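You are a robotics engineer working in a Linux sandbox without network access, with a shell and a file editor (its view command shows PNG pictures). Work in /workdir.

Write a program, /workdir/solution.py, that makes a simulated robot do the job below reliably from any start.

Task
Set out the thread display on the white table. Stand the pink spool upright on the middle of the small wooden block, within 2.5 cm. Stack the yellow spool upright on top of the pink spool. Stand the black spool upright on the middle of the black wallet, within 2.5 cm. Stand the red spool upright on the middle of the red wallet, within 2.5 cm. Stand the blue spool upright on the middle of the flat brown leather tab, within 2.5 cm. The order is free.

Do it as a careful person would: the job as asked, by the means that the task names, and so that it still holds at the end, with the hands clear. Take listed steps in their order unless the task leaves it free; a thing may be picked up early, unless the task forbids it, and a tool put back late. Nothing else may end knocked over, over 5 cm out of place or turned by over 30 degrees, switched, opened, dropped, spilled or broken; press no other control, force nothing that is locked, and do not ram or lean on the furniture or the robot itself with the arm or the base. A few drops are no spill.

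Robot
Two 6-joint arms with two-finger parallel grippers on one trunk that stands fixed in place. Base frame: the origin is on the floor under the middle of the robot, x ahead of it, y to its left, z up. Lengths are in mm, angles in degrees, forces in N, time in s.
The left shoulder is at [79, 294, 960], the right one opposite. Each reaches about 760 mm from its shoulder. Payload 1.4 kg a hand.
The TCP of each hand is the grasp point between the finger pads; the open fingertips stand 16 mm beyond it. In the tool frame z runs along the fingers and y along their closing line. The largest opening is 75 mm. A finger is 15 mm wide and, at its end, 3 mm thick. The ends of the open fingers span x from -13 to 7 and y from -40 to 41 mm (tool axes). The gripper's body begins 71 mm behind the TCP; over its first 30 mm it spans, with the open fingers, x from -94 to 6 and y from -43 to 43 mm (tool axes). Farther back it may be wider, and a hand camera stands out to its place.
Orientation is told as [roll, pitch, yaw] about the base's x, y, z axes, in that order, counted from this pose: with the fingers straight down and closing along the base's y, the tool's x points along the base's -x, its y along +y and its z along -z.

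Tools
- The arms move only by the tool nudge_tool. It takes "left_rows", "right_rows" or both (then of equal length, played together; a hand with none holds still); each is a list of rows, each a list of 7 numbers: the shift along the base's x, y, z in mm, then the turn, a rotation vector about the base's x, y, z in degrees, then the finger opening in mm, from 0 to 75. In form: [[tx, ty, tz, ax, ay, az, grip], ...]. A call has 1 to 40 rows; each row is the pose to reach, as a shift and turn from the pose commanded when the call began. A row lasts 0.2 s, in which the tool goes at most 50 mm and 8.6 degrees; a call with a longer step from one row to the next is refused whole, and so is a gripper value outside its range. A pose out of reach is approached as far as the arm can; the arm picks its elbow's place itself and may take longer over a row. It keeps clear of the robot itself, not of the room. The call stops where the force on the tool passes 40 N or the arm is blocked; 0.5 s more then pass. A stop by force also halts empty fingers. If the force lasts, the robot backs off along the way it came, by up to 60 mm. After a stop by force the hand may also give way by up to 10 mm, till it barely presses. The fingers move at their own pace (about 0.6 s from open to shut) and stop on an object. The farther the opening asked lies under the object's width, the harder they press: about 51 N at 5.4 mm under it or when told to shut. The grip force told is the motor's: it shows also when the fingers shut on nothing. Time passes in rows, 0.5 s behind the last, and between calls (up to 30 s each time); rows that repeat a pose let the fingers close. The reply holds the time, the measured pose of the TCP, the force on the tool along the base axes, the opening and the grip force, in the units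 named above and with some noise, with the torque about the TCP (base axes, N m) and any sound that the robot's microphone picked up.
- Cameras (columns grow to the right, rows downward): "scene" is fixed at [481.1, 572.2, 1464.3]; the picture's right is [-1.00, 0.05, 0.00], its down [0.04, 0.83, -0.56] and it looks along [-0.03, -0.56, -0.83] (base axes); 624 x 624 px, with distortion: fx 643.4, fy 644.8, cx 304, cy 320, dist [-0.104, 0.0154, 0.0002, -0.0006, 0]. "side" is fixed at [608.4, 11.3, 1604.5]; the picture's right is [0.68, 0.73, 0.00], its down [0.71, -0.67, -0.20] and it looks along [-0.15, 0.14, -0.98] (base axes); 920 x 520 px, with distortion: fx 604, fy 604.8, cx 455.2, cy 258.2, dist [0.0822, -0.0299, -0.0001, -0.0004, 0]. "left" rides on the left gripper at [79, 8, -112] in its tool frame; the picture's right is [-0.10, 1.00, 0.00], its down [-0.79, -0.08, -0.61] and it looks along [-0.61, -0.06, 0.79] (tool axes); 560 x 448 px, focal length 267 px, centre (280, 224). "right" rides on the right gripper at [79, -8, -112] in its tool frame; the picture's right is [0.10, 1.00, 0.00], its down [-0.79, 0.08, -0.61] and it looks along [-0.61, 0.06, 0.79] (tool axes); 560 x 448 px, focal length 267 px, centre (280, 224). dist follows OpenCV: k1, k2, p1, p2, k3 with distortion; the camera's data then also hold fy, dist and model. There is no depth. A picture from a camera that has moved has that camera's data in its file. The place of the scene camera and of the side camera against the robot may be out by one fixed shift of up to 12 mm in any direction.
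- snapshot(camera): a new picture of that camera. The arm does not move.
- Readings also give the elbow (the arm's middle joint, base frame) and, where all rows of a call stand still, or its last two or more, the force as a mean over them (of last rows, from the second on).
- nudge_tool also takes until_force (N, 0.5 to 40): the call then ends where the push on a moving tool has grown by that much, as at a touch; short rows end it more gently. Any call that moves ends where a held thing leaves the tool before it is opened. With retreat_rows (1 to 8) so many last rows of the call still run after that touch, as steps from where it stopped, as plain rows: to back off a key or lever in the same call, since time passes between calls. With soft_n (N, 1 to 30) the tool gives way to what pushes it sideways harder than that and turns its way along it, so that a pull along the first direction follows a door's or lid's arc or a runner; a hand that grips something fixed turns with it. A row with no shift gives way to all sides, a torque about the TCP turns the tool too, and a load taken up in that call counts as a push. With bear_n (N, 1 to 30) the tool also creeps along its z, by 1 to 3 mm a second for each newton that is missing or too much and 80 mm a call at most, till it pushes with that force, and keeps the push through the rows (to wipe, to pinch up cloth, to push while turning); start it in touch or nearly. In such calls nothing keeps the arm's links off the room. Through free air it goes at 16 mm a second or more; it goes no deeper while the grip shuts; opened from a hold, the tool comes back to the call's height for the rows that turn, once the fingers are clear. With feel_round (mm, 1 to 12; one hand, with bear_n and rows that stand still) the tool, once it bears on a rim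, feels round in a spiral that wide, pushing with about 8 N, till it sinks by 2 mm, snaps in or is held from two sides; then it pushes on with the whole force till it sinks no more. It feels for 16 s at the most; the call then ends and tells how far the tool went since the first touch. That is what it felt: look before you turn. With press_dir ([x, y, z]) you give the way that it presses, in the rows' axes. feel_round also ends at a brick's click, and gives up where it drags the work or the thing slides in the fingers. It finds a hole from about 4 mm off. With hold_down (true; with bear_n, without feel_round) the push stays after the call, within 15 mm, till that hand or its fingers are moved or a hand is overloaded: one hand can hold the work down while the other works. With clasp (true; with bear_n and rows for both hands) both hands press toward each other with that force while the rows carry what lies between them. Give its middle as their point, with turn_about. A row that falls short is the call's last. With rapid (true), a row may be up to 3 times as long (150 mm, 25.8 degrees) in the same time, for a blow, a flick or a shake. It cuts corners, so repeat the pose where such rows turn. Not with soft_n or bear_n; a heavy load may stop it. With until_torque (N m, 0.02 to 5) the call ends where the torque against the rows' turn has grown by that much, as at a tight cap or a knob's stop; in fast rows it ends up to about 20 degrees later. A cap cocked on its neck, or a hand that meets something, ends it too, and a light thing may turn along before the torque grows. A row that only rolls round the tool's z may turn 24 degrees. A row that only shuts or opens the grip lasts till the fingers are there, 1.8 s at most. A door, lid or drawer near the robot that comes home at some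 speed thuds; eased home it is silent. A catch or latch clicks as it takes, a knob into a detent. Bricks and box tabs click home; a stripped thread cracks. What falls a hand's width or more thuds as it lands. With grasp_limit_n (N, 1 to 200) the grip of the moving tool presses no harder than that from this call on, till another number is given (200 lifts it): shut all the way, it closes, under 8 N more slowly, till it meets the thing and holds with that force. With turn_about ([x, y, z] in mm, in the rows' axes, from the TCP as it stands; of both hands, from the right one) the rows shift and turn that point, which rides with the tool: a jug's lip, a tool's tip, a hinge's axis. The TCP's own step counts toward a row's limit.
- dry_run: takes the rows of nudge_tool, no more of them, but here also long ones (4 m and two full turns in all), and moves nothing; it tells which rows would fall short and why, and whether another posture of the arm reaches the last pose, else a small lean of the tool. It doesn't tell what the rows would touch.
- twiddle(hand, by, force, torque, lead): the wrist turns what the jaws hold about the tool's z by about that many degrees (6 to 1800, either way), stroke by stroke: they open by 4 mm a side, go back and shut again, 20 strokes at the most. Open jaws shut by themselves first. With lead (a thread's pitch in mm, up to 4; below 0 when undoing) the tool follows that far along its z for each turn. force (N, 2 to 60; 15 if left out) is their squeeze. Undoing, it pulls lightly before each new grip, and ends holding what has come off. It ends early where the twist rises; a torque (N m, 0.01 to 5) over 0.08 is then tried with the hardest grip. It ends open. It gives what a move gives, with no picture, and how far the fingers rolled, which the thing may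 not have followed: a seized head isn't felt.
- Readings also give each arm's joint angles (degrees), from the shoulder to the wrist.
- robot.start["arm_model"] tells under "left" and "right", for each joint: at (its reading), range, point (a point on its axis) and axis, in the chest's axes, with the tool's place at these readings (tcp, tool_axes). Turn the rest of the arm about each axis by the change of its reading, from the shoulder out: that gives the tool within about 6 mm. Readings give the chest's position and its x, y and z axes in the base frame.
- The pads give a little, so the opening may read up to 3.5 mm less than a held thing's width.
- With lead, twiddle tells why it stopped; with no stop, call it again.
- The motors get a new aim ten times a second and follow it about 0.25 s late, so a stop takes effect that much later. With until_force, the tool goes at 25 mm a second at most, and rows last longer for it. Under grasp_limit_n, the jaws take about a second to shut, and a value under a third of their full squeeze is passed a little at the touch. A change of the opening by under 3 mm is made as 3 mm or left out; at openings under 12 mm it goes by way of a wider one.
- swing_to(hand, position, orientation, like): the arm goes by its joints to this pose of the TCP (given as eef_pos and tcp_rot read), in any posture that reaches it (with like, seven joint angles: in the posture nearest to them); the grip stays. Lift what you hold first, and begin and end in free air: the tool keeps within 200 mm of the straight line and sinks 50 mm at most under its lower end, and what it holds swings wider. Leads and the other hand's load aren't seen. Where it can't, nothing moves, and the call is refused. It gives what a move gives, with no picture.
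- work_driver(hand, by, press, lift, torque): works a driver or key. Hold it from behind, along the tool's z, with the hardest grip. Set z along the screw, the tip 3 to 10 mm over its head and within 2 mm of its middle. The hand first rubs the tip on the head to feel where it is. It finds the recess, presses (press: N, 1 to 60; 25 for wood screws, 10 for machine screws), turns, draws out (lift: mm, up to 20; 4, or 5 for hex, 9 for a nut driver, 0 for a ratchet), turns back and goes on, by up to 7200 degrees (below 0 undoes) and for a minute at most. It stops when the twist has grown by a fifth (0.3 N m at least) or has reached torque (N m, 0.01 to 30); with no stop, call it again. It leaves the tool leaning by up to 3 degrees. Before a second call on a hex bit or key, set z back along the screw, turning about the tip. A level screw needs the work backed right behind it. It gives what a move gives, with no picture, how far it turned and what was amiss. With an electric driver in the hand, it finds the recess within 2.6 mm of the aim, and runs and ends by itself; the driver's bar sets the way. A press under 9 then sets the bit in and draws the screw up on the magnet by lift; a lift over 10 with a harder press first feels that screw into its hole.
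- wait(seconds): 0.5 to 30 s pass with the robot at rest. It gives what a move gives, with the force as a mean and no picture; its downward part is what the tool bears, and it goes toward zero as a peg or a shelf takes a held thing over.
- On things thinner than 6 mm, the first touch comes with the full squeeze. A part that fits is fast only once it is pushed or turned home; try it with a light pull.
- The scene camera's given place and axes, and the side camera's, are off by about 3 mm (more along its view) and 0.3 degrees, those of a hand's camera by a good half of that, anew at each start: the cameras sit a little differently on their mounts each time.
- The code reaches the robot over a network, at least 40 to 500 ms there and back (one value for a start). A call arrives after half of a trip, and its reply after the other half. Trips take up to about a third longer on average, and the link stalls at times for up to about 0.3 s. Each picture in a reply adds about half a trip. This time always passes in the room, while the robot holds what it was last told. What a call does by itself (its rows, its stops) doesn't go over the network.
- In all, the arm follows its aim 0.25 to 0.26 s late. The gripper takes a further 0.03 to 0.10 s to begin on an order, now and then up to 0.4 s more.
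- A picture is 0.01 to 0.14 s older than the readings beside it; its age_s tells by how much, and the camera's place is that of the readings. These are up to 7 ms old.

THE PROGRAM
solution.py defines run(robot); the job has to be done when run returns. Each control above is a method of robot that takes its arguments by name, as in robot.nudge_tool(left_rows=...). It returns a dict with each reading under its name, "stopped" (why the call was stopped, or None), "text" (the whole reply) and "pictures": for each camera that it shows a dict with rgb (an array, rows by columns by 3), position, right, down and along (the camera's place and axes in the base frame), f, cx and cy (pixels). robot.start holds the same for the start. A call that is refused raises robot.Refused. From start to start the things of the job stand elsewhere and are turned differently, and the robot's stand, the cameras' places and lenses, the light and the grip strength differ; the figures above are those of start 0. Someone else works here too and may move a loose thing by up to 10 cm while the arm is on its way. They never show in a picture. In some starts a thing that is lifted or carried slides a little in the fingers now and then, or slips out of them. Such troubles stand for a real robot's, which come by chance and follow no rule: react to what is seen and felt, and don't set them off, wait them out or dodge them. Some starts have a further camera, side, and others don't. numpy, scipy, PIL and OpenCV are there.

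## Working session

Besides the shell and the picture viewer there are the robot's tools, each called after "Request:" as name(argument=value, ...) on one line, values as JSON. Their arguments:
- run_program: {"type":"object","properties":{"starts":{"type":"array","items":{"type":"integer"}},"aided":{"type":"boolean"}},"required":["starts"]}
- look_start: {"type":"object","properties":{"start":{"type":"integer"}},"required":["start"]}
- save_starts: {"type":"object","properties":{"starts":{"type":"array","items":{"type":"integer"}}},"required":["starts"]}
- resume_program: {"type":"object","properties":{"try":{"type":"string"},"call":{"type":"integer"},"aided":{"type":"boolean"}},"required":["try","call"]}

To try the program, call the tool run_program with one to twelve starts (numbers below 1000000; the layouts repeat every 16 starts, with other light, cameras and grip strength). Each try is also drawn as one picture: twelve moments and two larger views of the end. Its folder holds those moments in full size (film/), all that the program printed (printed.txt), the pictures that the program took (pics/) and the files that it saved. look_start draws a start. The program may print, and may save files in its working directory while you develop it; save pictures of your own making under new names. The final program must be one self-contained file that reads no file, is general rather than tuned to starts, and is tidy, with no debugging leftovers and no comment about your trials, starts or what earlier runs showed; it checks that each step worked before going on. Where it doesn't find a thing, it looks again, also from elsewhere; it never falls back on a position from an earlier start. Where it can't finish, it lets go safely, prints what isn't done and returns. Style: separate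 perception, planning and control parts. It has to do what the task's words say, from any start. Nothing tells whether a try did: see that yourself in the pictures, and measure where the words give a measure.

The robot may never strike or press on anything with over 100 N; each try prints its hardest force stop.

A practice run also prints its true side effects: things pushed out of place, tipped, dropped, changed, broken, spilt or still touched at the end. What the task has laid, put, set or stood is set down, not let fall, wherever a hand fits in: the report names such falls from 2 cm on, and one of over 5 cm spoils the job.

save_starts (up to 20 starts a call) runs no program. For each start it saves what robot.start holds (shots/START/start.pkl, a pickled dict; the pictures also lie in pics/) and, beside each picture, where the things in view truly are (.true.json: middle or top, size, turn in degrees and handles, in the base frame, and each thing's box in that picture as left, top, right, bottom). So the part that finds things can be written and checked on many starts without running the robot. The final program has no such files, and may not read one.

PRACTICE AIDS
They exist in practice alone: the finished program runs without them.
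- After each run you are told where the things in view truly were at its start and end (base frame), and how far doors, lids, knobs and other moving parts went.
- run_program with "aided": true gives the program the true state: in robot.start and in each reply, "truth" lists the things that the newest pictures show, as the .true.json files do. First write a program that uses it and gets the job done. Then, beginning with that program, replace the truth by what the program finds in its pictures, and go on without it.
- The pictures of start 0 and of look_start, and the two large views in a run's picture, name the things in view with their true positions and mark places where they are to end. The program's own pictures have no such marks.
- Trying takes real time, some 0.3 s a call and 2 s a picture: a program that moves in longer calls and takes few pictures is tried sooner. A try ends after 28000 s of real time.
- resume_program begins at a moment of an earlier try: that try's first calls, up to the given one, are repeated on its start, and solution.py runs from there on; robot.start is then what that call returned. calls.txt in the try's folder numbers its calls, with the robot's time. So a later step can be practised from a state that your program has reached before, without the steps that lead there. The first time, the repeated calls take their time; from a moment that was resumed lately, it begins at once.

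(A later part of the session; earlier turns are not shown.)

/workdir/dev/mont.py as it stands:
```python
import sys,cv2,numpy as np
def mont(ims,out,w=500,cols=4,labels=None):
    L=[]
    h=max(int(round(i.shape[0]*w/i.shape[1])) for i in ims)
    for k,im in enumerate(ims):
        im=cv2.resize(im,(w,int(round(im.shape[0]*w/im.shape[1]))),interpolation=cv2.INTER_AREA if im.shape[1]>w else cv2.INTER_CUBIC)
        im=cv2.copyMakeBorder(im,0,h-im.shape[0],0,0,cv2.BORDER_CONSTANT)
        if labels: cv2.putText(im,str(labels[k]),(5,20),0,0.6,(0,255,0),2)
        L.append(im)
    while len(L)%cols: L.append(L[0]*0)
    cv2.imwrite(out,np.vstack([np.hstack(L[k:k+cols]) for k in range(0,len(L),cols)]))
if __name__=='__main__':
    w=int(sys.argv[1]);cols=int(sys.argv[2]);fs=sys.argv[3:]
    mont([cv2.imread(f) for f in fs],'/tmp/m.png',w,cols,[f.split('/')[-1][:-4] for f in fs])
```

Request:
run_program(starts=[32,33,34,35,36,37,38,39,40,45,46,47], aided=true)

```text
start 32: the program ran to its end; ended at 220 s after 140 calls; force stops 0; side effects: none; picture: runs/015_start32/film.png
truly, at the start (base frame, mm): thread spool middle [470.0, 180.0, 678.0], turned 46.0 degrees; wooden riser block middle [600.0, 270.0, 695.0], turned -142.0 degrees; thread spool middle [463.0, 67.0, 678.0], turned -171.0 degrees; thread spool middle [574.0, 120.0, 678.0], turned -83.0 degrees; leather wallet middle [726.0, 112.0, 662.0], turned -85.0 degrees; thread spool middle [557.0, -13.0, 678.0], turned -39.0 degrees; leather wallet middle [720.0, -20.0, 662.0], turned -180.0 degrees; thread spool middle [470.0, -20.0, 678.0], turned 180.0 degrees; leather cuff tab middle [490.0, -100.0, 651.0], turned -180.0 degrees; trainer middle [642.0, 515.0, 1023.0],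 turned -52.0 degrees
truly, at the end (base frame, mm): thread spool middle [605.0, 271.0, 768.0], turned 42.0 degrees; wooden riser block middle [600.0, 270.0, 695.0], turned -142.0 degrees; thread spool middle [600.0, 270.0, 824.0], turned -150.0 degrees; thread spool middle [719.0, 117.0, 701.0], turned -94.0 degrees; leather wallet middle [726.0, 112.0, 662.0], turned -85.0 degrees; thread spool middle [726.0, -20.0, 701.0], turned -50.0 degrees; leather wallet middle [720.0, -20.0, 662.0], turned -180.0 degrees; thread spool middle [491.0, -100.0, 681.0], turned 167.0 degrees; leather cuff tab middle [490.0, -100.0, 651.0], turned -180.0 degrees; loafer middle [505.0, -310.0, 692.0], turned -48.0 degrees; trainer middle [642.0, 515.0, 1023.0], turned -52.0 degrees; slipper middle [665.0, -210.0, 690.0], turned -40.0 degrees
Taking the red spool with the right hand.
Setting the red spool on the red wallet.
Taking the black spool with the left hand.
Setting the black spool on the black wallet.
Taking the blue spool with the left hand.
Setting the blue spool on the leather tab.
Taking the pink spool with the left hand.
Setting the pink spool on the wooden block.
Taking the yellow spool with the left hand.
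Setting the yellow spool on the pink spool.
All five spools stand in their places.
cpu 48 calls 141

start 33: the program ran to its end; ended at 250 s after 158 calls; force stops 0; side effects: none; picture: runs/015_start33/film.png
truly, at the start (base frame, mm): thread spool middle [420.0, 194.0, 678.0], turned -50.0 degrees; wooden riser block middle [550.0, 270.0, 695.0], turned -142.0 degrees; thread spool middle [420.0, 60.0, 678.0], turned 180.0 degrees; thread spool middle [519.0, 90.0, 678.0], turned -122.0 degrees; leather wallet middle [670.0, 110.0, 662.0], turned -180.0 degrees; thread spool middle [534.0, -28.0, 678.0], turned -8.0 degrees; leather wallet middle [670.0, -20.0, 662.0], turned -180.0 degrees; thread spool middle [420.0, -20.0, 678.0], turned 180.0 degrees; leather cuff tab middle [407.0, -102.0, 651.0], turned 45.0 degrees; trainer middle [592.0, 515.0, 1023.0], turned -52.0 degrees; loafer middle [455.0, -310.0, 692.0], turned -48.0 degrees
truly, at the end (base frame, mm): thread spool middle [559.0, 269.0, 768.0], turned -37.0 degrees; wooden riser block middle [550.0, 270.0, 695.0], turned -142.0 degrees; thread spool middle [561.0, 269.0, 824.0], turned -149.0 degrees; thread spool middle [674.0, 110.0, 701.0], turned -93.0 degrees; leather wallet middle [670.0, 110.0, 662.0], turned 180.0 degrees; thread spool middle [674.0, -21.0, 701.0], turned -5.0 degrees; leather wallet middle [670.0, -20.0, 662.0], turned -180.0 degrees; thread spool middle [409.0, -104.0, 681.0], turned -180.0 degrees; leather cuff tab middle [407.0, -102.0, 651.0], turned 45.0 degrees; loafer middle [455.0, -310.0, 692.0], turned -48.0 degrees; trainer middle [592.0, 515.0, 1023.0], turned -52.0 degrees; slipper middle [615.0, -210.0, 690.0], turned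 -40.0 degrees
Taking the red spool with the right hand.
Setting the red spool on the red wallet.
Taking the black spool with the left hand.
Setback: the black spool is not where it was.
Taking the black spool with the left hand.
Setting the black spool on the black wallet.
Taking the blue spool with the left hand.
Setting the blue spool on the leather tab.
Taking the pink spool with the left hand.
Setting the pink spool on the wooden block.
Taking the yellow spool with the left hand.
Setting the yellow spool on the pink spool.
All five spools stand in their places.
cpu 56 calls 159

start 34: the program ran to its end; ended at 240 s after 150 calls; force stops 0; side effects: none; picture: runs/015_start34/film.png
truly, at the start (base frame, mm): thread spool middle [428.0, 125.0, 678.0], turned 152.0 degrees; wooden riser block middle [550.0, 220.0, 695.0], turned -142.0 degrees; thread spool middle [412.0, 28.0, 678.0], turned 22.0 degrees; thread spool middle [566.0, 49.0, 678.0], turned -82.0 degrees; leather wallet middle [704.0, 54.0, 662.0], turned -28.0 degrees; thread spool middle [541.0, -84.0, 678.0], turned 65.0 degrees; leather wallet middle [670.0, -70.0, 662.0], turned -180.0 degrees; thread spool middle [424.0, -75.0, 678.0], turned 40.0 degrees; leather cuff tab middle [440.0, -150.0, 651.0], turned -180.0 degrees; trainer middle [592.0, 465.0, 1023.0], turned -52.0 degrees
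truly, at the end (base frame, mm): thread spool middle [553.0, 220.0, 768.0], turned 170.0 degrees; wooden riser block middle [550.0, 220.0, 695.0], turned -142.0 degrees; thread spool middle [554.0, 219.0, 824.0], turned 61.0 degrees; thread spool middle [709.0, 53.0, 701.0], turned -122.0 degrees; leather wallet middle [704.0, 54.0, 662.0], turned -28.0 degrees; thread spool middle [670.0, -71.0, 701.0], turned 102.0 degrees; leather wallet middle [670.0, -70.0, 662.0], turned 180.0 degrees; thread spool middle [441.0, -153.0, 681.0], turned 36.0 degrees; leather cuff tab middle [440.0, -150.0, 651.0], turned -180.0 degrees; loafer middle [455.0, -360.0, 692.0], turned -48.0 degrees; trainer middle [592.0, 465.0, 1023.0], turned -52.0 degrees; slipper middle [615.0, -260.0, 690.0], turned -40.0 degrees
Taking the red spool with the right hand.
Setting the red spool on the red wallet.
Taking the black spool with the left hand.
Setting the black spool on the black wallet.
Taking the blue spool with the left hand.
Setting the blue spool on the leather tab.
Taking the pink spool with the left hand.
Setting the pink spool on the wooden block.
Taking the yellow spool with the left hand.
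Setting the yellow spool on the pink spool.
All five spools stand in their places.
cpu 55 calls 151

start 35: the program ran to its end; ended at 298 s after 138 calls; force stops 0; side effects: none; picture: runs/015_start35/film.png
truly, at the start (base frame, mm): thread spool middle [421.0, 114.0, 678.0], turned -19.0 degrees; wooden riser block middle [550.0, 220.0, 695.0], turned -142.0 degrees; thread spool middle [413.0, 30.0, 678.0], turned 24.0 degrees; thread spool middle [501.0, 74.0, 678.0], turned 27.0 degrees; leather wallet middle [676.0, 54.0, 662.0], turned 169.0 degrees; thread spool middle [510.0, -69.0, 678.0], turned -68.0 degrees; leather wallet middle [670.0, -70.0, 662.0], turned 180.0 degrees; thread spool middle [420.0, -70.0, 678.0], turned 180.0 degrees; leather cuff tab middle [440.0, -150.0, 651.0], turned 180.0 degrees; loafer middle [455.0, -360.0, 692.0], turned -48.0 degrees; trainer middle [592.0, 465.0, 1023.0], turned -52.0 degrees; slipper middle [615.0, -260.0, 690.0], turned -40.0 degrees
truly, at the end (base frame, mm): thread spool middle [557.0, 219.0, 768.0], turned -1.0 degrees; wooden riser block middle [550.0, 220.0, 695.0], turned -142.0 degrees; thread spool middle [558.0, 220.0, 824.0], turned 54.0 degrees; thread spool middle [684.0, 53.0, 701.0], turned 17.0 degrees; leather wallet middle [676.0, 54.0, 662.0], turned 169.0 degrees; thread spool middle [680.0, -71.0, 701.0], turned -95.0 degrees; leather wallet middle [670.0, -70.0, 662.0], turned 180.0 degrees; thread spool middle [442.0, -154.0, 681.0], turned 158.0 degrees; leather cuff tab middle [440.0, -150.0, 651.0], turned 180.0 degrees; loafer middle [455.0, -360.0, 692.0], turned -48.0 degrees; trainer middle [592.0, 465.0, 1023.0], turned -52.0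 degrees; slipper middle [615.0, -260.0, 690.0], turned -40.0 degrees
Taking the red spool with the right hand.
Setting the red spool on the red wallet.
Taking the black spool with the left hand.
Setting the black spool on the black wallet.
Taking the blue spool with the left hand.
Setting the blue spool on the leather tab.
Taking the pink spool with the left hand.
Setting the pink spool on the wooden block.
Taking the yellow spool with the left hand.
Setting the yellow spool on the pink spool.
All five spools stand in their places.
cpu 57 calls 139

start 36: the program ran to its end; ended at 248 s after 163 calls; force stops 0; side effects: none; picture: runs/015_start36/film.png
truly, at the start (base frame, mm): thread spool middle [430.0, 99.0, 678.0], turned -19.0 degrees; wooden riser block middle [550.0, 220.0, 695.0], turned -142.0 degrees; thread spool middle [419.0, 33.0, 678.0], turned -128.0 degrees; thread spool middle [550.0, 49.0, 678.0], turned 105.0 degrees; leather wallet middle [670.0, 60.0, 662.0], turned 180.0 degrees; thread spool middle [555.0, -52.0, 678.0], turned -52.0 degrees; leather wallet middle [662.0, -65.0, 662.0], turned -179.0 degrees; thread spool middle [422.0, -54.0, 678.0], turned -156.0 degrees; leather cuff tab middle [440.0, -150.0, 651.0], turned 180.0 degrees; loafer middle [455.0, -360.0, 692.0], turned -48.0 degrees; slipper middle [615.0, -260.0, 690.0], turned -40.0 degrees; trainer middle [592.0, 465.0, 1023.0], turned -52.0 degrees
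truly, at the end (base frame, mm): thread spool middle [554.0, 219.0, 768.0], turned 42.0 degrees; wooden riser block middle [550.0, 220.0, 695.0], turned -142.0 degrees; thread spool middle [554.0, 221.0, 824.0], turned -88.0 degrees; thread spool middle [666.0, 55.0, 701.0], turned 62.0 degrees; leather wallet middle [670.0, 60.0, 662.0], turned 180.0 degrees; thread spool middle [670.0, -67.0, 701.0], turned -65.0 degrees; leather wallet middle [662.0, -65.0, 662.0], turned -179.0 degrees; thread spool middle [441.0, -150.0, 681.0], turned -171.0 degrees; leather cuff tab middle [440.0, -150.0, 651.0], turned 180.0 degrees; loafer middle [455.0, -360.0, 692.0], turned -48.0 degrees; slipper middle [615.0, -260.0, 690.0], turned -40.0 degrees
Taking the red spool with the right hand.
Setting the red spool on the red wallet.
Taking the black spool with the right hand.
Setting the black spool on the black wallet.
Taking the blue spool with the left hand.
Setting the blue spool on the leather tab.
Taking the pink spool with the left hand.
Setting the pink spool on the wooden block.
Taking the yellow spool with the left hand.
Setback: the yellow spool is not where it was.
Taking the yellow spool with the left hand.
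Setting the yellow spool on the pink spool.
All five spools stand in their places.
cpu 58 calls 164

start 37: the program ran to its end; ended at 289 s after 166 calls; force stops 0; side effects: none; picture: runs/015_start37/film.png
truly, at the start (base frame, mm): thread spool middle [412.0, 101.0, 678.0], turned -126.0 degrees; wooden riser block middle [550.0, 220.0, 695.0], turned -142.0 degrees; thread spool middle [420.0, 22.0, 678.0], turned -96.0 degrees; thread spool middle [510.0, 65.0, 678.0], turned -37.0 degrees; leather wallet middle [670.0, 60.0, 662.0], turned 180.0 degrees; thread spool middle [524.0, -64.0, 678.0], turned -70.0 degrees; leather wallet middle [645.0, -54.0, 662.0], turned -174.0 degrees; thread spool middle [420.0, -70.0, 678.0], turned 180.0 degrees; leather cuff tab middle [440.0, -150.0, 651.0], turned 180.0 degrees; loafer middle [455.0, -360.0, 692.0], turned -48.0 degrees; slipper middle [615.0, -260.0, 690.0], turned -40.0 degrees; trainer middle [592.0, 465.0, 1023.0], turned -52.0 degrees
truly, at the end (base frame, mm): thread spool middle [559.0, 220.0, 768.0], turned -107.0 degrees; wooden riser block middle [550.0, 220.0, 695.0], turned -142.0 degrees; thread spool middle [560.0, 220.0, 824.0], turned -67.0 degrees; thread spool middle [697.0, 55.0, 701.0], turned -37.0 degrees; leather wallet middle [683.0, 55.0, 662.0], turned 180.0 degrees; thread spool middle [648.0, -56.0, 701.0], turned -75.0 degrees; leather wallet middle [645.0, -54.0, 662.0], turned -174.0 degrees; thread spool middle [441.0, -152.0, 681.0], turned 159.0 degrees; leather cuff tab middle [440.0, -150.0, 651.0], turned 180.0 degrees; loafer middle [455.0, -360.0, 692.0], turned -48.0 degrees; trainer middle [592.0, 465.0, 1023.0], turned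 -52.0 degrees; slipper middle [615.0, -260.0, 690.0], turned -40.0 degrees
Taking the red spool with the right hand.
Setting the red spool on the red wallet.
Taking the black spool with the left hand.
Setting the black spool on the black wallet.
Setback: the black spool has come down off the middle.
Setting the black spool on the black wallet.
Taking the blue spool with the left hand.
Setting the blue spool on the leather tab.
Taking the pink spool with the left hand.
Setting the pink spool on the wooden block.
Taking the yellow spool with the left hand.
Setting the yellow spool on the pink spool.
All five spools stand in their places.
cpu 54 calls 167

start 38: the program ran to its end; ended at 228 s after 147 calls; force stops 0; side effects: none; picture: runs/015_start38/film.png
truly, at the start (base frame, mm): thread spool middle [430.0, 113.0, 678.0], turned -64.0 degrees; wooden riser block middle [550.0, 220.0, 695.0], turned -142.0 degrees; thread spool middle [420.0, 10.0, 678.0], turned 180.0 degrees; thread spool middle [541.0, 62.0, 678.0], turned 143.0 degrees; leather wallet middle [705.0, 97.0, 662.0], turned 82.0 degrees; thread spool middle [522.0, -70.0, 678.0], turned 133.0 degrees; leather wallet middle [670.0, -70.0, 662.0], turned 180.0 degrees; thread spool middle [420.0, -70.0, 678.0], turned 180.0 degrees; leather cuff tab middle [440.0, -150.0, 651.0], turned 180.0 degrees; trainer middle [592.0, 465.0, 1023.0], turned -52.0 degrees; pair of denim shorts middle [400.0, 700.0, 631.0], its own corners [[510.0, 793.0, 652.0], [358.0, 799.0, 552.0], [355.0, 602.0, 553.0], [513.0, 602.0, 651.0]], 61% lying open; loafer middle [455.0, -360.0, 692.0], turned -48.0 degrees
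truly, at the end (base frame, mm): thread spool middle [557.0, 219.0, 768.0], turned -45.0 degrees; wooden riser block middle [550.0, 220.0, 695.0], turned -142.0 degrees; thread spool middle [556.0, 217.0, 824.0], turned -157.0 degrees; thread spool middle [698.0, 96.0, 701.0], turned 143.0 degrees; leather wallet middle [705.0, 97.0, 662.0], turned 82.0 degrees; thread spool middle [675.0, -71.0, 701.0], turned 111.0 degrees; leather wallet middle [670.0, -70.0, 662.0], turned 180.0 degrees; thread spool middle [442.0, -151.0, 681.0], turned -168.0 degrees; leather cuff tab middle [440.0, -150.0, 651.0], turned 180.0 degrees; loafer middle [455.0, -360.0, 692.0], turned -48.0 degrees; trainer middle [592.0, 465.0, 1023.0], turned -52.0 degrees; slipper middle [615.0, -260.0, 690.0], turned -40.0 degrees
Taking the red spool with the right hand.
Setting the red spool on the red wallet.
Taking the black spool with the left hand.
Setting the black spool on the black wallet.
Taking the blue spool with the left hand.
Setting the blue spool on the leather tab.
Taking the pink spool with the left hand.
Setting the pink spool on the wooden block.
Taking the yellow spool with the left hand.
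Setting the yellow spool on the pink spool.
All five spools stand in their places.
cpu 57 calls 148

start 39: the program ran to its end; ended at 234 s after 154 calls; force stops 0; side effects: none; picture: runs/015_start39/film.png
truly, at the start (base frame, mm): thread spool middle [422.0, 110.0, 678.0], turned 155.0 degrees; wooden riser block middle [550.0, 220.0, 695.0], turned -142.0 degrees; thread spool middle [420.0, 41.0, 678.0], turned -39.0 degrees; thread spool middle [530.0, 58.0, 678.0], turned 102.0 degrees; leather wallet middle [670.0, 60.0, 662.0], turned 180.0 degrees; thread spool middle [511.0, -56.0, 678.0], turned -39.0 degrees; leather wallet middle [670.0, -70.0, 662.0], turned 180.0 degrees; thread spool middle [421.0, -53.0, 678.0], turned -119.0 degrees; leather cuff tab middle [440.0, -150.0, 651.0], turned 180.0 degrees; trainer middle [592.0, 465.0, 1023.0], turned -52.0 degrees; loafer middle [455.0, -360.0, 692.0], turned -48.0 degrees
truly, at the end (base frame, mm): thread spool middle [553.0, 220.0, 768.0], turned -161.0 degrees; wooden riser block middle [550.0, 220.0, 695.0], turned -142.0 degrees; thread spool middle [552.0, 220.0, 824.0], turned -11.0 degrees; thread spool middle [675.0, 59.0, 701.0], turned 68.0 degrees; leather wallet middle [670.0, 60.0, 662.0], turned 180.0 degrees; thread spool middle [674.0, -71.0, 701.0], turned -47.0 degrees; leather wallet middle [670.0, -70.0, 662.0], turned 180.0 degrees; thread spool middle [439.0, -151.0, 681.0], turned -148.0 degrees; leather cuff tab middle [440.0, -150.0, 651.0], turned 180.0 degrees; loafer middle [455.0, -360.0, 692.0], turned -48.0 degrees; trainer middle [592.0, 465.0, 1023.0], turned -52.0 degrees; slipper middle [615.0, -260.0, 690.0], turned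 -40.0 degrees
Taking the red spool with the right hand.
Setting the red spool on the red wallet.
Taking the black spool with the left hand.
Setting the black spool on the black wallet.
Taking the blue spool with the left hand.
Setting the blue spool on the leather tab.
Taking the pink spool with the left hand.
Setting the pink spool on the wooden block.
Taking the yellow spool with the left hand.
Setting the yellow spool on the pink spool.
All five spools stand in their places.
cpu 63 calls 155

start 40: the program ran to its end; ended at 251 s after 148 calls; force stops 0; side effects: none; picture: runs/015_start40/film.png
truly, at the start (base frame, mm): thread spool middle [415.0, 69.0, 678.0], turned 178.0 degrees; wooden riser block middle [550.0, 170.0, 695.0], turned -142.0 degrees; thread spool middle [420.0, -40.0, 678.0], turned 180.0 degrees; thread spool middle [554.0, -12.0, 678.0], turned -145.0 degrees; leather wallet middle [694.0, 6.0, 662.0], turned 97.0 degrees; thread spool middle [539.0, -111.0, 678.0], turned 75.0 degrees; leather wallet middle [670.0, -120.0, 662.0], turned 180.0 degrees; thread spool middle [423.0, -128.0, 678.0], turned 53.0 degrees; leather cuff tab middle [440.0, -200.0, 651.0], turned 180.0 degrees; loafer middle [455.0, -410.0, 692.0], turned -48.0 degrees; slipper middle [615.0, -310.0, 690.0], turned -40.0 degrees
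truly, at the end (base frame, mm): thread spool middle [554.0, 171.0, 768.0], turned -163.0 degrees; wooden riser block middle [550.0, 170.0, 695.0], turned -142.0 degrees; thread spool middle [555.0, 174.0, 824.0], turned -151.0 degrees; thread spool middle [689.0, 6.0, 701.0], turned 168.0 degrees; leather wallet middle [694.0, 6.0, 662.0], turned 97.0 degrees; thread spool middle [674.0, -121.0, 701.0], turned 61.0 degrees; leather wallet middle [670.0, -120.0, 662.0], turned 180.0 degrees; thread spool middle [440.0, -201.0, 681.0], turned 57.0 degrees; leather cuff tab middle [440.0, -200.0, 651.0], turned 180.0 degrees; loafer middle [455.0, -410.0, 692.0], turned -48.0 degrees; trainer middle [592.0, 415.0, 1023.0], turned -52.0 degrees; slipper middle [615.0, -310.0, 690.0], turned -40.0 degrees
Taking the red spool with the right hand.
Setting the red spool on the red wallet.
Taking the black spool with the right hand.
Setting the black spool on the black wallet.
Taking the blue spool with the left hand.
Setting the blue spool on the leather tab.
Taking the pink spool with the left hand.
Setting the pink spool on the wooden block.
Taking the yellow spool with the left hand.
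Setting the yellow spool on the pink spool.
All five spools stand in their places.
cpu 50 calls 149

start 45: the program ran to its end; ended at 243 s after 139 calls; force stops 0; side effects: none; picture: runs/015_start45/film.png
truly, at the start (base frame, mm): thread spool middle [476.0, 86.0, 678.0], turned 81.0 degrees; wooden riser block middle [600.0, 170.0, 695.0], turned -142.0 degrees; thread spool middle [473.0, -35.0, 678.0], turned 0.0 degrees; thread spool middle [611.0, 2.0, 678.0], turned 109.0 degrees; leather wallet middle [720.0, 10.0, 662.0], turned 180.0 degrees; thread spool middle [612.0, -116.0, 678.0], turned -32.0 degrees; leather wallet middle [720.0, -120.0, 662.0], turned 180.0 degrees; thread spool middle [474.0, -105.0, 678.0], turned 84.0 degrees; leather cuff tab middle [490.0, -200.0, 651.0], turned 180.0 degrees; loafer middle [505.0, -410.0, 692.0], turned -48.0 degrees; trainer middle [642.0, 415.0, 1023.0], turned -52.0 degrees; slipper middle [665.0, -310.0, 690.0], turned -40.0 degrees
truly, at the end (base frame, mm): thread spool middle [607.0, 168.0, 768.0], turned 89.0 degrees; wooden riser block middle [600.0, 170.0, 695.0], turned -142.0 degrees; thread spool middle [611.0, 168.0, 824.0], turned 24.0 degrees; thread spool middle [719.0, 9.0, 701.0], turned 88.0 degrees; leather wallet middle [720.0, 10.0, 662.0], turned 180.0 degrees; thread spool middle [727.0, -122.0, 701.0], turned -34.0 degrees; leather wallet middle [720.0, -120.0, 662.0], turned 180.0 degrees; thread spool middle [491.0, -201.0, 681.0], turned 48.0 degrees; leather cuff tab middle [490.0, -200.0, 651.0], turned 180.0 degrees; loafer middle [505.0, -410.0, 692.0], turned -48.0 degrees; trainer middle [642.0, 415.0, 1023.0], turned -52.0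 degrees
Taking the red spool with the right hand.
Setting the red spool on the red wallet.
Taking the blue spool with the right hand.
Setting the blue spool on the leather tab.
Taking the pink spool with the left hand.
Setting the pink spool on the wooden block.
Taking the yellow spool with the left hand.
Setting the yellow spool on the pink spool.
Taking the black spool with the left hand.
Setting the black spool on the black wallet.
All five spools stand in their places.
cpu 62 calls 140

start 46: the program ran to its end; ended at 245 s after 152 calls; force stops 0; side effects: none; picture: runs/015_start46/film.png
truly, at the start (base frame, mm): thread spool middle [431.0, 101.0, 678.0], turned -86.0 degrees; wooden riser block middle [550.0, 220.0, 695.0], turned -142.0 degrees; thread spool middle [410.0, 20.0, 678.0], turned 179.0 degrees; thread spool middle [502.0, 38.0, 678.0], turned 145.0 degrees; leather wallet middle [670.0, 60.0, 662.0], turned 180.0 degrees; thread spool middle [503.0, -51.0, 678.0], turned -117.0 degrees; leather wallet middle [670.0, -70.0, 662.0], turned 180.0 degrees; thread spool middle [420.0, -87.0, 678.0], turned -148.0 degrees; leather cuff tab middle [403.0, -165.0, 651.0], turned 72.0 degrees; loafer middle [455.0, -360.0, 692.0], turned -48.0 degrees; trainer middle [592.0, 465.0, 1023.0], turned -52.0 degrees
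truly, at the end (base frame, mm): thread spool middle [555.0, 219.0, 768.0], turned -26.0 degrees; wooden riser block middle [550.0, 220.0, 695.0], turned -142.0 degrees; thread spool middle [553.0, 221.0, 824.0], turned -94.0 degrees; thread spool middle [675.0, 59.0, 701.0], turned -164.0 degrees; leather wallet middle [670.0, 60.0, 662.0], turned 180.0 degrees; thread spool middle [676.0, -72.0, 701.0], turned -151.0 degrees; leather wallet middle [670.0, -70.0, 662.0], turned 180.0 degrees; thread spool middle [403.0, -166.0, 681.0], turned -174.0 degrees; leather cuff tab middle [403.0, -165.0, 651.0], turned 72.0 degrees; loafer middle [455.0, -360.0, 692.0], turned -48.0 degrees; trainer middle [592.0, 465.0, 1023.0], turned -52.0 degrees; slipper middle [615.0, -260.0, 690.0], turned -40.0 degrees
Taking the red spool with the right hand.
Setting the red spool on the red wallet.
Taking the black spool with the left hand.
Setting the black spool on the black wallet.
Taking the blue spool with the right hand.
Setting the blue spool on the leather tab.
Taking the pink spool with the left hand.
Setting the pink spool on the wooden block.
Taking the yellow spool with the left hand.
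Setting the yellow spool on the pink spool.
All five spools stand in their places.
cpu 52 calls 153

start 47: the program ran to its end; ended at 228 s after 148 calls; force stops 0; side effects: none; picture: runs/015_start47/film.png
truly, at the start (base frame, mm): thread spool middle [429.0, 152.0, 678.0], turned -30.0 degrees; wooden riser block middle [550.0, 220.0, 695.0], turned -142.0 degrees; thread spool middle [430.0, 25.0, 678.0], turned 0.0 degrees; thread spool middle [538.0, 87.0, 678.0], turned -75.0 degrees; leather wallet middle [724.0, 90.0, 662.0], turned -30.0 degrees; thread spool middle [498.0, -36.0, 678.0], turned -156.0 degrees; leather wallet middle [670.0, -70.0, 662.0], turned -180.0 degrees; thread spool middle [430.0, -74.0, 678.0], turned -29.0 degrees; leather cuff tab middle [440.0, -150.0, 651.0], turned -180.0 degrees; trainer middle [592.0, 465.0, 1023.0], turned -52.0 degrees
truly, at the end (base frame, mm): thread spool middle [555.0, 220.0, 768.0], turned -16.0 degrees; wooden riser block middle [550.0, 220.0, 695.0], turned -142.0 degrees; thread spool middle [556.0, 220.0, 824.0], turned 27.0 degrees; thread spool middle [726.0, 90.0, 701.0], turned -126.0 degrees; leather wallet middle [724.0, 90.0, 662.0], turned -30.0 degrees; thread spool middle [665.0, -77.0, 701.0], turned 171.0 degrees; leather wallet middle [670.0, -70.0, 662.0], turned 180.0 degrees; thread spool middle [442.0, -154.0, 681.0], turned -41.0 degrees; leather cuff tab middle [440.0, -150.0, 651.0], turned 180.0 degrees; loafer middle [455.0, -360.0, 692.0], turned -48.0 degrees; trainer middle [592.0, 465.0, 1023.0], turned -52.0 degrees; slipper middle [615.0, -260.0, 690.0], turned -40.0 degrees
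Taking the red spool with the right hand.
Setting the red spool on the red wallet.
Taking the black spool with the left hand.
Setting the black spool on the black wallet.
Taking the blue spool with the left hand.
Setting the blue spool on the leather tab.
Taking the pink spool with the left hand.
Setting the pink spool on the wooden block.
Taking the yellow spool with the left hand.
Setting the yellow spool on the pink spool.
All five spools stand in their places.
cpu 50 calls 149
```

```bash
cd /workdir/runs; grep -A34 "Setting the black" 015_start37/trace.txt | head -40 | cut -c1-150; cd ../dev; export OMP_NUM_THREADS=1; V=1 STOP=70 python3 passive.py 015_start37 | grep blas
```

```text
Setting the black spool on the black wallet.
      load True [ 0.8  0.1 -1.2] [-0.1  1.1  0.1] width 28.0
   [44] left tcp [667.9  53.7 105. ] redw:90/41 blaw:94/53 reds:91/89
      load True [-0.3 -0.2 -0.3] [ 0.3 -0.7 -0.3] width 28.0
   [46] left tcp [670.2  59.   71.6] redw:92/50 blaw:71/89 reds:90/95
      homed 2 calls, miss [-0.7 -2.8  1.8] [ 0.1 -0.  -0.2] elbow 51
      load True [ 0.5  0.1 -3.7] [-0.3  4.1  0.4] width 28.0
   [48] left tcp [671.2  58.8  63.4] redw:91/52 blaw:76/92 reds:88/95
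      load True [-7.4  0.1 -4.6] [-0.  -1.3  0. ] width 28.0
   [50] left tcp [672.8  58.1  63.8] redw:92/51 blaw:78/94 reds:87/90
      load True [ 1.1 -0.1  3.6] [ 0.1 -2.2 -0.1] width 28.0
   [52] left tcp [678.3  55.9  63.3] redw:91/52 blaw:82/86 reds:86/76
      load True [ 0.4  0.1 -1.2] [-0.1  1.2  0.1] width 28.0
   [54] left tcp [683.6  53.7  63.3] redw:91/51 blaw:81/78 reds:85/63
      load True [ 2.  -0.1  4.9] [-0.1 -3.3  0.1] width 28.0
   [56] left tcp [688.8  51.9  63.3] redw:92/49 blaw:78/72 reds:86/49
      lowered 10 calls, off target [25.9 -2.1  5.5] tilt 6.4
Setback: the black spool has come down off the middle.
      load True [ 1.8  0.  -1.2] [ 0.1  2.9 -0.1] width 28.0
   [61] survey missing ['blas'] new {}
Setting the black spool on the black wallet.
      load True [2.1 0.1 2.1] [ 0.1 -0.4 -0.1] width 28.0
   [63] left tcp [664.4  56.3  97.7] redw:91/41 blaw:93/59 reds:90/59
      load True [-0.2 -0.   0.3] [ 0.1 -0.5 -0.1] width 28.0
   [68] left tcp [670.3  58.3  76.7] redw:91/48 blaw:90/81 reds:87/47
      homed 5 calls, miss [-1.4 -1.2 -2.9] [ 0.1  0.5 -0.1] elbow 49
      load True [-7.4  0.  -8.6] [-0.1  2.5  0.2] width 28.0
   [70] left tcp [672.3  58.5  63.9] redw:90/50 blaw:65/98 reds:87/44
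      load True [1.5 0.  2. ] [ 0.  -0.6 -0. ] width 28.0
   [72] left tcp [678.   56.4  63.2] redw:91/51 blaw:89/93 reds:81/34
      load True [ 1.7 -0.1  2.4] [ 0.  -0.8 -0. ] width 28.0
   [74] left tcp [683.7  53.9  63.4] redw:91/51 blaw:86/84 reds:79/28
      load True [ 1.1 -0.1  1.7] [ 0.2 -1.  -0.2] width 28.0
   [76] left tcp [686.9  52.7  63.4] redw:90/52 blaw:82/80 reds:79/24
      lowered 8 calls, off target [19.7  0.4  5.8] tilt 4.7
   [80] left tcp [671.3  60.8  85.9] redw:91/46 blaw:93/65 reds:86/32 blas:79/99
   [85] survey missing [] new {'blaw': [682.0, 51.0, -0.0, 0]}
PICK cost 0.1 pitch 38 yaw -46 table -1.2
Taking the blue spool with the left hand.
   [87] left tcp [412.2 -67.5 104.9] redw:89/87 blaw:90/30 leat:87/64 blus:94/99 reds:91/89
44 blas err [-5.7  0.7  1.7] height 42 tilt 1.0 true 0 match 0.95/0.54
46 blas err [-4.2  0.8  1.6] height 8 tilt 0.4 true 1 match 0.72/0.91
48 blas err [-1.4  1.2  3.4] height 0 tilt 3.9 true 1 match 0.77/0.93
50 blas err [-0.7  1.4 12.5] height 0 tilt 2.4 true 1 match 0.79/0.95
52 blas err [0.1 1.2 8.9] height 0 tilt 1.6 true 3 match 0.84/0.88
54 blas err [4.5 0.9 9.4] height 0 tilt 1.6 true 4 match 0.83/0.79
56 blas err [8.8 0.9 3.8] height 2 tilt 6.4 true 6 match 0.79/0.73
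63 blas err [-4.4  0.2  1.4] height 34 tilt 0.9 true 1 match 0.95/0.60
68 blas err [-4.5  0.3  1.4] height 14 tilt 0.6 true 2 match 0.91/0.82
70 blas err [-5.1  0.9 11.8] height 2 tilt 1.7 true 2 match 0.66/0.99
```

```bash
cd /workdir/runs; grep -h lowered 015_*/trace.txt | awk '{print $2}' | sort -n | uniq -c; grep -H lowered 015_*/trace.txt | awk '$3>2' | cut -c5-12,25-120 | tr -s ' '; echo; grep -h "load" 015_*/trace.txt | tr -d '[]' | awk '{d=sqrt($3^2+$4^2+$5^2); if ($2!="True"|| d>4 || $7^2>16) print}' | head -30; grep -h homed 015_*/trace.txt | awk '{print $2}' | sort -n | uniq -c
```

```text
     45 2
     14 4
      1 8
      1 10
start33/ lowered 4 calls, off target [ 4.3 -1.3 3.9] tilt 2.7
start33/ lowered 4 calls, off target [ 2.2 -0.3 0.3] tilt 0.8
start34/ lowered 4 calls, off target [ 0.4 -0.1 1.5] tilt 1.9
start34/ lowered 4 calls, off target [0.1 0.3 0.6] tilt 0.1
start35/ lowered 4 calls, off target [ 7.5 -0.4 1.8] tilt 2.3
start35/ lowered 4 calls, off target [ 3. -1. 3.7] tilt 2.2
start36/ lowered 4 calls, off target [1.3 1.9 0.2] tilt 0.7
start37/ lowered 10 calls, off target [25.9 -2.1 5.5] tilt 6.4
start37/ lowered 8 calls, off target [19.7 0.4 5.8] tilt 4.7
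start37/ lowered 4 calls, off target [ 3. -0.1 4. ] tilt 1.7
start38/ lowered 4 calls, off target [ 2.9 -0.7 4.3] tilt 2.8
start40/ lowered 4 calls, off target [1. 1.3 2.4] tilt 1.5
start45/ lowered 4 calls, off target [ 3.7 -0.8 1.6] tilt 0.7
start47/ lowered 4 calls, off target [ 4.4 -1.1 1.3] tilt 1.5
start47/ lowered 4 calls, off target [ 1.4 -2.3 1.8] tilt 0.7
start47/ lowered 4 calls, off target [1.1 0.9 1.5] tilt 0.6

      load True -1.5 -0.1  2.9 -0.  -4.9  0.  width 28.6
      load True  0.5  0.1 -3.7 -0.3  4.1  0.4 width 28.0
      load True -7.4  0.1 -4.6 -0.  -1.3  0.  width 28.0
      load True  2.  -0.1  4.9 -0.1 -3.3  0.1 width 28.0
      load True -7.4  0.  -8.6 -0.1  2.5  0.2 width 28.0
    120 2
     29 3
      8 4
     10 5
      2 6
      5 7
      4 8
      2 9
      1 10
```

```bash
cd /workdir/dev; ls -la; wc -l p*.py; cat build.sh; cat p1_base.py
```

```text
total 328
drwxr-xr-x 2 agent agent  4096 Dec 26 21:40 .
drwxr-xr-x 8 agent agent  4096 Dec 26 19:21 ..
-rw-r--r-- 1 agent agent  1097 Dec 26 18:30 an1.py
-rw-r--r-- 1 agent agent  1941 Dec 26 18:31 an2.py
-rw-r--r-- 1 agent agent   873 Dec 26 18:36 an3.py
-rw-r--r-- 1 agent agent  1901 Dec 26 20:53 bench.py
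-rwxr-xr-x 1 agent agent   258 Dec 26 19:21 build.sh
-rw-r--r-- 1 agent agent   759 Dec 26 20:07 calls.py
-rw-r--r-- 1 agent agent 74832 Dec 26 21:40 clean.py
-rw-r--r-- 1 agent agent  1676 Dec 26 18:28 col.py
-rw-r--r-- 1 agent agent   940 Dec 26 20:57 col2.py
-rw-r--r-- 1 agent agent   508 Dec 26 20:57 crop.py
-rw-r--r-- 1 agent agent  1175 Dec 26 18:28 data.py
-rw-r--r-- 1 agent agent  3365 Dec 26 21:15 dbg_tail.py
-rw-r--r-- 1 agent agent  2707 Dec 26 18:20 kin.py
-rw-r--r-- 1 agent agent   533 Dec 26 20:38 logs.py
-rw-r--r-- 1 agent agent  1639 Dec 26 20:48 mkbench.py
-rw-r--r-- 1 agent agent   784 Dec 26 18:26 mont.py
-rw-r--r-- 1 agent agent 11031 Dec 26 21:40 p1_base.py
-rw-r--r-- 1 agent agent 33190 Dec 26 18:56 p2_old.py
-rw-r--r-- 1 agent agent 38246 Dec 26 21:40 p2_perc.py
-rw-r--r-- 1 agent agent 13519 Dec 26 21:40 p3_plan.py
-rw-r--r-- 1 agent agent 12036 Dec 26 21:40 p4_ctrl.py
-rw-r--r-- 1 agent agent  5811 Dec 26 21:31 passive.py
-rw-r--r-- 1 agent agent   502 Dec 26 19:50 pic.py
-rw-r--r-- 1 agent agent  9740 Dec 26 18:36 proto.py
-rw-r--r-- 1 agent agent  2566 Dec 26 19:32 replay.py
-rw-r--r-- 1 agent agent  1440 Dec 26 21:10 t1.py
-rw-r--r-- 1 agent agent   801 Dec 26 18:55 t2.py
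-rw-r--r-- 1 agent agent  1466 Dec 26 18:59 t3.py
-rw-r--r-- 1 agent agent  1460 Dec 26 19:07 t4.py
-rw-r--r-- 1 agent agent  1540 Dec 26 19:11 t5.py
-rw-r--r-- 1 agent agent  1543 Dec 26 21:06 t6.py
-rw-r--r-- 1 agent agent  1452 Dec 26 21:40 t7.py
-rw-r--r-- 1 agent agent  1029 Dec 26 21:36 t8.py
-rw-r--r-- 1 agent agent  1083 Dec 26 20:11 track.py
-rw-r--r-- 1 agent agent  1938 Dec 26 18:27 truecam.py
   241 p1_base.py
   634 p2_old.py
   725 p2_perc.py
   243 p3_plan.py
   291 p4_ctrl.py
    87 passive.py
     8 pic.py
   160 proto.py
  2389 total
#!/bin/bash
cd /workdir/dev
cat p1_base.py p2_perc.py p3_plan.py p4_ctrl.py > /workdir/dev/clean.py
if [ "$1" = dbg ]; then cat clean.py dbg_tail.py > /workdir/solution.py; else cp clean.py /workdir/solution.py; fi
python3 -m py_compile /workdir/solution.py
"""Sets out the thread display: five spools onto a block, two wallets and a leather tab.

Perception fits shape models of the things to the pictures and, with them, corrects the places of
the cameras and the readings of the arms. Planning chooses a hand and a grasp that reach both ends
of a move with room to spare. Control carries the move out and checks each step by sight and grip.

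Lengths are in mm and angles in radians. Poses are 4 x 4 matrices in the table frame: the base
frame raised to the table top. A thing's origin is the middle of its foot.
"""
import itertools
from collections import Counter, namedtuple

import cv2
import numpy as np
from scipy.spatial.transform import Rotation

SIDES = ("left", "right")
GOALS = {"red spool": "red wallet", "black spool": "black wallet", "blue spool": "leather tab",
         "pink spool": "wooden block", "yellow spool": "pink spool"}
GOAL_RADIUS = 22.0
STACK_RADIUS = 8.0
TABLE_GUESS = 650.0
WORK_AREA = np.array([[280.0, -520.0], [920.0, 520.0]])
DEGREE = np.pi / 180
UP = np.array([0.0, 0.0, 1.0])
FINGERS_DOWN = np.diag([-1.0, 1.0, -1.0])


# ==================================================================================================
# Geometry: poses, the arms and the shapes of the things
# ==================================================================================================

def unit(vectors):
    return vectors / (np.linalg.norm(vectors, axis=-1, keepdims=True) + 1e-12)


def ramp(values, zero_at, one_at):
    return np.clip((values - zero_at) / (one_at - zero_at), 0, 1)


def turn(rotation_vectors):
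    return Rotation.from_rotvec(rotation_vectors).as_matrix()


def about(axis, angles):
    """Rotation matrices about the x (0), y (1) or z (2) axis."""
    return turn(np.multiply.outer(angles, np.eye(3)[axis]))


def make_pose(position=(0, 0, 0), axes=np.eye(3)):
    position = np.asarray(position, float)
    pose = np.zeros(np.broadcast_shapes(position.shape[:-1], axes.shape[:-2]) + (4, 4))
    pose[..., :3, :3], pose[..., :3, 3], pose[..., 3, 3] = axes, position, 1
    return pose


def place_points(pose, points):
    return points @ np.swapaxes(pose[..., :3, :3], -1, -2) + pose[..., None, :3, 3]


def displaced(pose, step):
    """The pose shifted by step[:3] and turned about its own origin by step[3:]."""
    return make_pose(pose[..., :3, 3] + step[..., :3], turn(step[..., 3:]) @ pose[..., :3, :3])


def displacement(start, end):
    """The step that takes start to end."""
    rotation = end[..., :3, :3] @ np.swapaxes(start[..., :3, :3], -1, -2)
    return np.concatenate([end[..., :3, 3] - start[..., :3, 3],
                           Rotation.from_matrix(rotation).as_rotvec()], axis=-1)


def raised(pose, height):
    return make_pose(height * UP) @ pose


def tilt(pose):
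    return np.arccos(np.clip(pose[2, 2], -1, 1))


def is_lying(pose):
    return tilt(pose) > 45 * DEGREE


def corners(xs, ys, zs):
    return np.array(list(itertools.product(xs, ys, zs)), float)


def hand_parts(side, opening):
    """Convex parts of a hand in the tool frame: the two fingers first, then body, wrist, camera."""
    gap, across = opening / 2, 9 if side == "left" else -9
    finger = np.vstack([corners([-11, 5], [gap, gap + 3], [16]),
                        corners([-50, 6], [gap, gap + 26], [-66])])
    camera = corners(*[[-12, 12]] * 3) @ about(1, -38 * DEGREE).T + [87.5, across, -123]
    return [finger, finger * [1, -1, 1],
            corners([-94, 6], [-gap - 26, gap + 26], [-101, -66]),
            corners([-94, -45], [-gap - 15, gap + 15], [-66, -50]),
            corners([-115, -14], [-35, 35], [-230, -101]),
            corners([-15, 80], [across - 5, across + 5], [-135, -120]),
            camera]


class Chain:
    """The six turning joints of an arm, in the base frame; works on many postures at once."""

    MOVING = [0, 1, 3, 4, 5, 6]
    STRAIGHTEST_ELBOW = 27 * DEGREE

    def __init__(self, start, side):
        model = start["arm_model"][side]
        chest = make_pose(start["chest position"], np.array(start["chest axes"]).T)
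        self.zero = np.radians(model["at"])[self.MOVING]
        self.low, self.high = np.radians(model["range"])[self.MOVING].T
        self.low[2] = max(self.low[2], self.STRAIGHTEST_ELBOW)
        self.points = place_points(chest, np.array(model["point"]))[self.MOVING]
        self.axes = unit(np.array(model["axis"])[self.MOVING] @ chest[:3, :3].T)
        tool_axes = Rotation.from_matrix(np.array(model["tool_axes"]).T).as_matrix()
        self.tool = chest @ make_pose(model["tcp"], tool_axes)

    def forward(self, joints):
        """The tool's pose, and a point on and the direction of each joint's axis."""
        link = np.broadcast_to(np.eye(4), joints.shape[:-1] + (4, 4))
        points, axes = [], []
        for k, (point, axis) in enumerate(zip(self.points, self.axes)):
            points.append(link[..., :3, :3] @ point + link[..., :3, 3])
            axes.append(link[..., :3, :3] @ axis)
            rotation = turn(np.multiply.outer(joints[..., k] - self.zero[k], axis))
            link = link @ make_pose(point - rotation @ point, rotation)
        return link @ self.tool, np.stack(points, -2), np.stack(axes, -2)

    def inverse(self, poses, seed, low=-np.inf, high=np.inf):
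        """Joint angles between low and high for the poses, and by how much they fall short."""
        joints = np.broadcast_to(seed, poses.shape[:-2] + (6,)).copy()
        lever = np.array([1, 1, 1, 200, 200, 200])
        for _ in range(30):
            tool, points, axes = self.forward(joints)
            error = displacement(tool, poses) * lever
            slopes = np.concatenate([np.cross(axes, tool[..., None, :3, 3] - points), axes], -1) * lever
            normal = slopes @ np.swapaxes(slopes, -1, -2) + 20 * np.eye(6)
            step = np.linalg.solve(normal, slopes @ error[..., None])[..., 0]
            step /= np.maximum(1, np.abs(step).max(-1, keepdims=True) / 0.35)
            before, joints = joints, np.clip(joints + step, low, high)
            if np.abs(joints - before).max() < 1e-4:
                break
        return joints, np.linalg.norm(error, axis=-1)

    def bearing(self, point):
        """The direction from the shoulder to a point, about the vertical."""
        return np.arctan2(point[..., 1] - self.points[0, 1], point[..., 0] - self.points[0, 0])


class Spool:
    """A cylinder of coloured thread between two white flanges, alike at both ends."""

    radius, thread_radius, height, flange = 15.0, 14.0, 56.0, 3.8
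    breadth, roughness = 36.0, 0.2
    LYING = make_pose([height / 2, 0, radius], about(1, -np.pi / 2))
    END_FOR_END = make_pose(height * UP, about(0, np.pi))

    def __init__(self, paint):
        self.paint = paint
        angles = np.linspace(0, 2 * np.pi, 16, endpoint=False)
        rim = self.radius * np.stack([np.cos(angles), np.sin(angles), 0 * angles], 1)
        self.hull = np.vstack([rim, rim + self.height * UP])

    def distance(self, points):
        outside = np.stack([np.hypot(points[..., 0], points[..., 1]) - self.radius,
                            np.abs(points[..., 2] - self.height / 2) - self.height / 2], -1)
        return np.linalg.norm(np.maximum(outside, 0), axis=-1) + np.minimum(outside.max(-1), 0)

    def outline(self, eye):
        """Points round the thread as seen from eye, in order, with tangents and outward directions."""
        reach = max(np.hypot(eye[0], eye[1]), self.radius + 1)
        bearing, limb = np.arctan2(eye[1], eye[0]), np.arccos(self.thread_radius / reach)
        overhang = np.sqrt(self.radius ** 2 - self.thread_radius ** 2) / reach
        low = self.flange + 1.5 + overhang * max(0, -eye[2])
        high = self.height - self.flange - 1.5 - overhang * max(0, eye[2] - self.height)
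        pieces = []
        for way, level in ((1, self.height - self.flange), (-1, self.flange)):
            radial = about(2, bearing + way * limb * np.linspace(-0.85, 0.85, 9))[:, :, 0]
            radius = self.radius if way * (eye[2] - level) > 0 else self.thread_radius
            pieces.append((level * UP + radius * radial, np.cross(UP, radial), way * UP))
            if high > low:
                radial = about(2, bearing + way * limb)[:, 0]
                levels = np.linspace(low, high, 12)[::-way, None]
                pieces.append((levels * UP + self.thread_radius * radial, UP, radial))
        return [np.vstack(part) for part in zip(*(np.broadcast_arrays(*p) for p in pieces))]

    def postures(self):
        """Sets of ways to rest, the likelier first, each with the thing's middle over the origin."""
        return [np.eye(4)[None], make_pose(axes=about(2, np.arange(8) * np.pi / 8)) @ self.LYING]


class Slab:
    """A box with rounded edges."""

    def __init__(self, paint, size, rounding, roughness):
        self.paint, self.size, self.height = paint, np.array(size, float), size[2]
        self.breadth, self.rounding, self.roughness = np.sqrt(size[0] * size[1]), rounding, roughness
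        self.hull = corners([-0.5, 0.5], [-0.5, 0.5], [0, 1]) * self.size
        self.core = corners(*[[-0.5, 0.5]] * 3) * (self.size - 0.8 * rounding) + self.height / 2 * UP

    def distance(self, points):
        outside = np.abs(points - self.height / 2 * UP) - self.size / 2
        return np.linalg.norm(np.maximum(outside, 0), axis=-1) + np.minimum(outside.max(-1), 0)

    def outline(self, eye):
        """Points on the silhouette as seen from eye, with tangents and outward directions."""
        core, middle, axes = self.size / 2 - self.rounding, self.height / 2 * UP, np.eye(3)
        eye = eye - middle
        pieces = []
        for k, a, b in itertools.product(range(3), (-1, 1), (-1, 1)):
            i, j, count = (k + 1) % 3, (k + 2) % 3, round(core[k] / 4)
            if count and (a * eye[i] > core[i]) != (b * eye[j] > core[j]):
                edge = a * core[i] * axes[i] + b * core[j] * axes[j]
                outward = unit(np.cross(axes[k], eye - edge))
                outward *= np.sign(outward @ edge)
                along = np.linspace(-0.95, 0.95, count)[:, None] * core[k] * axes[k]
                pieces.append((middle + edge + self.rounding * outward + along, axes[k], outward))
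        return [np.vstack(part) for part in zip(*(np.broadcast_arrays(*p) for p in pieces))]

    def postures(self):
        """Sets of ways to rest, each with the thing's middle over the origin."""
        return [make_pose(axes=about(2, np.arange(12) * np.pi / 12))]


SHAPES = {"wooden block": Slab("wood", (130, 120, 90), 3.3, 0.6),
          "red wallet": Slab("red", (110, 85, 23), 7.2, 1.0),
          "black wallet": Slab("black", (110, 85, 23), 7.2, 1.4),
          "leather tab": Slab("leather", (40, 100, 3), 0, 0.4),
          **{name: Spool(name.split()[0]) for name in GOALS}}


def middle_of(name, pose):
    return pose[..., :3, 3] + SHAPES[name].height / 2 * pose[..., :3, 2]


def top_of(name, pose):
    return pose[..., :3, 3] + SHAPES[name].height * pose[..., :3, 2]
```

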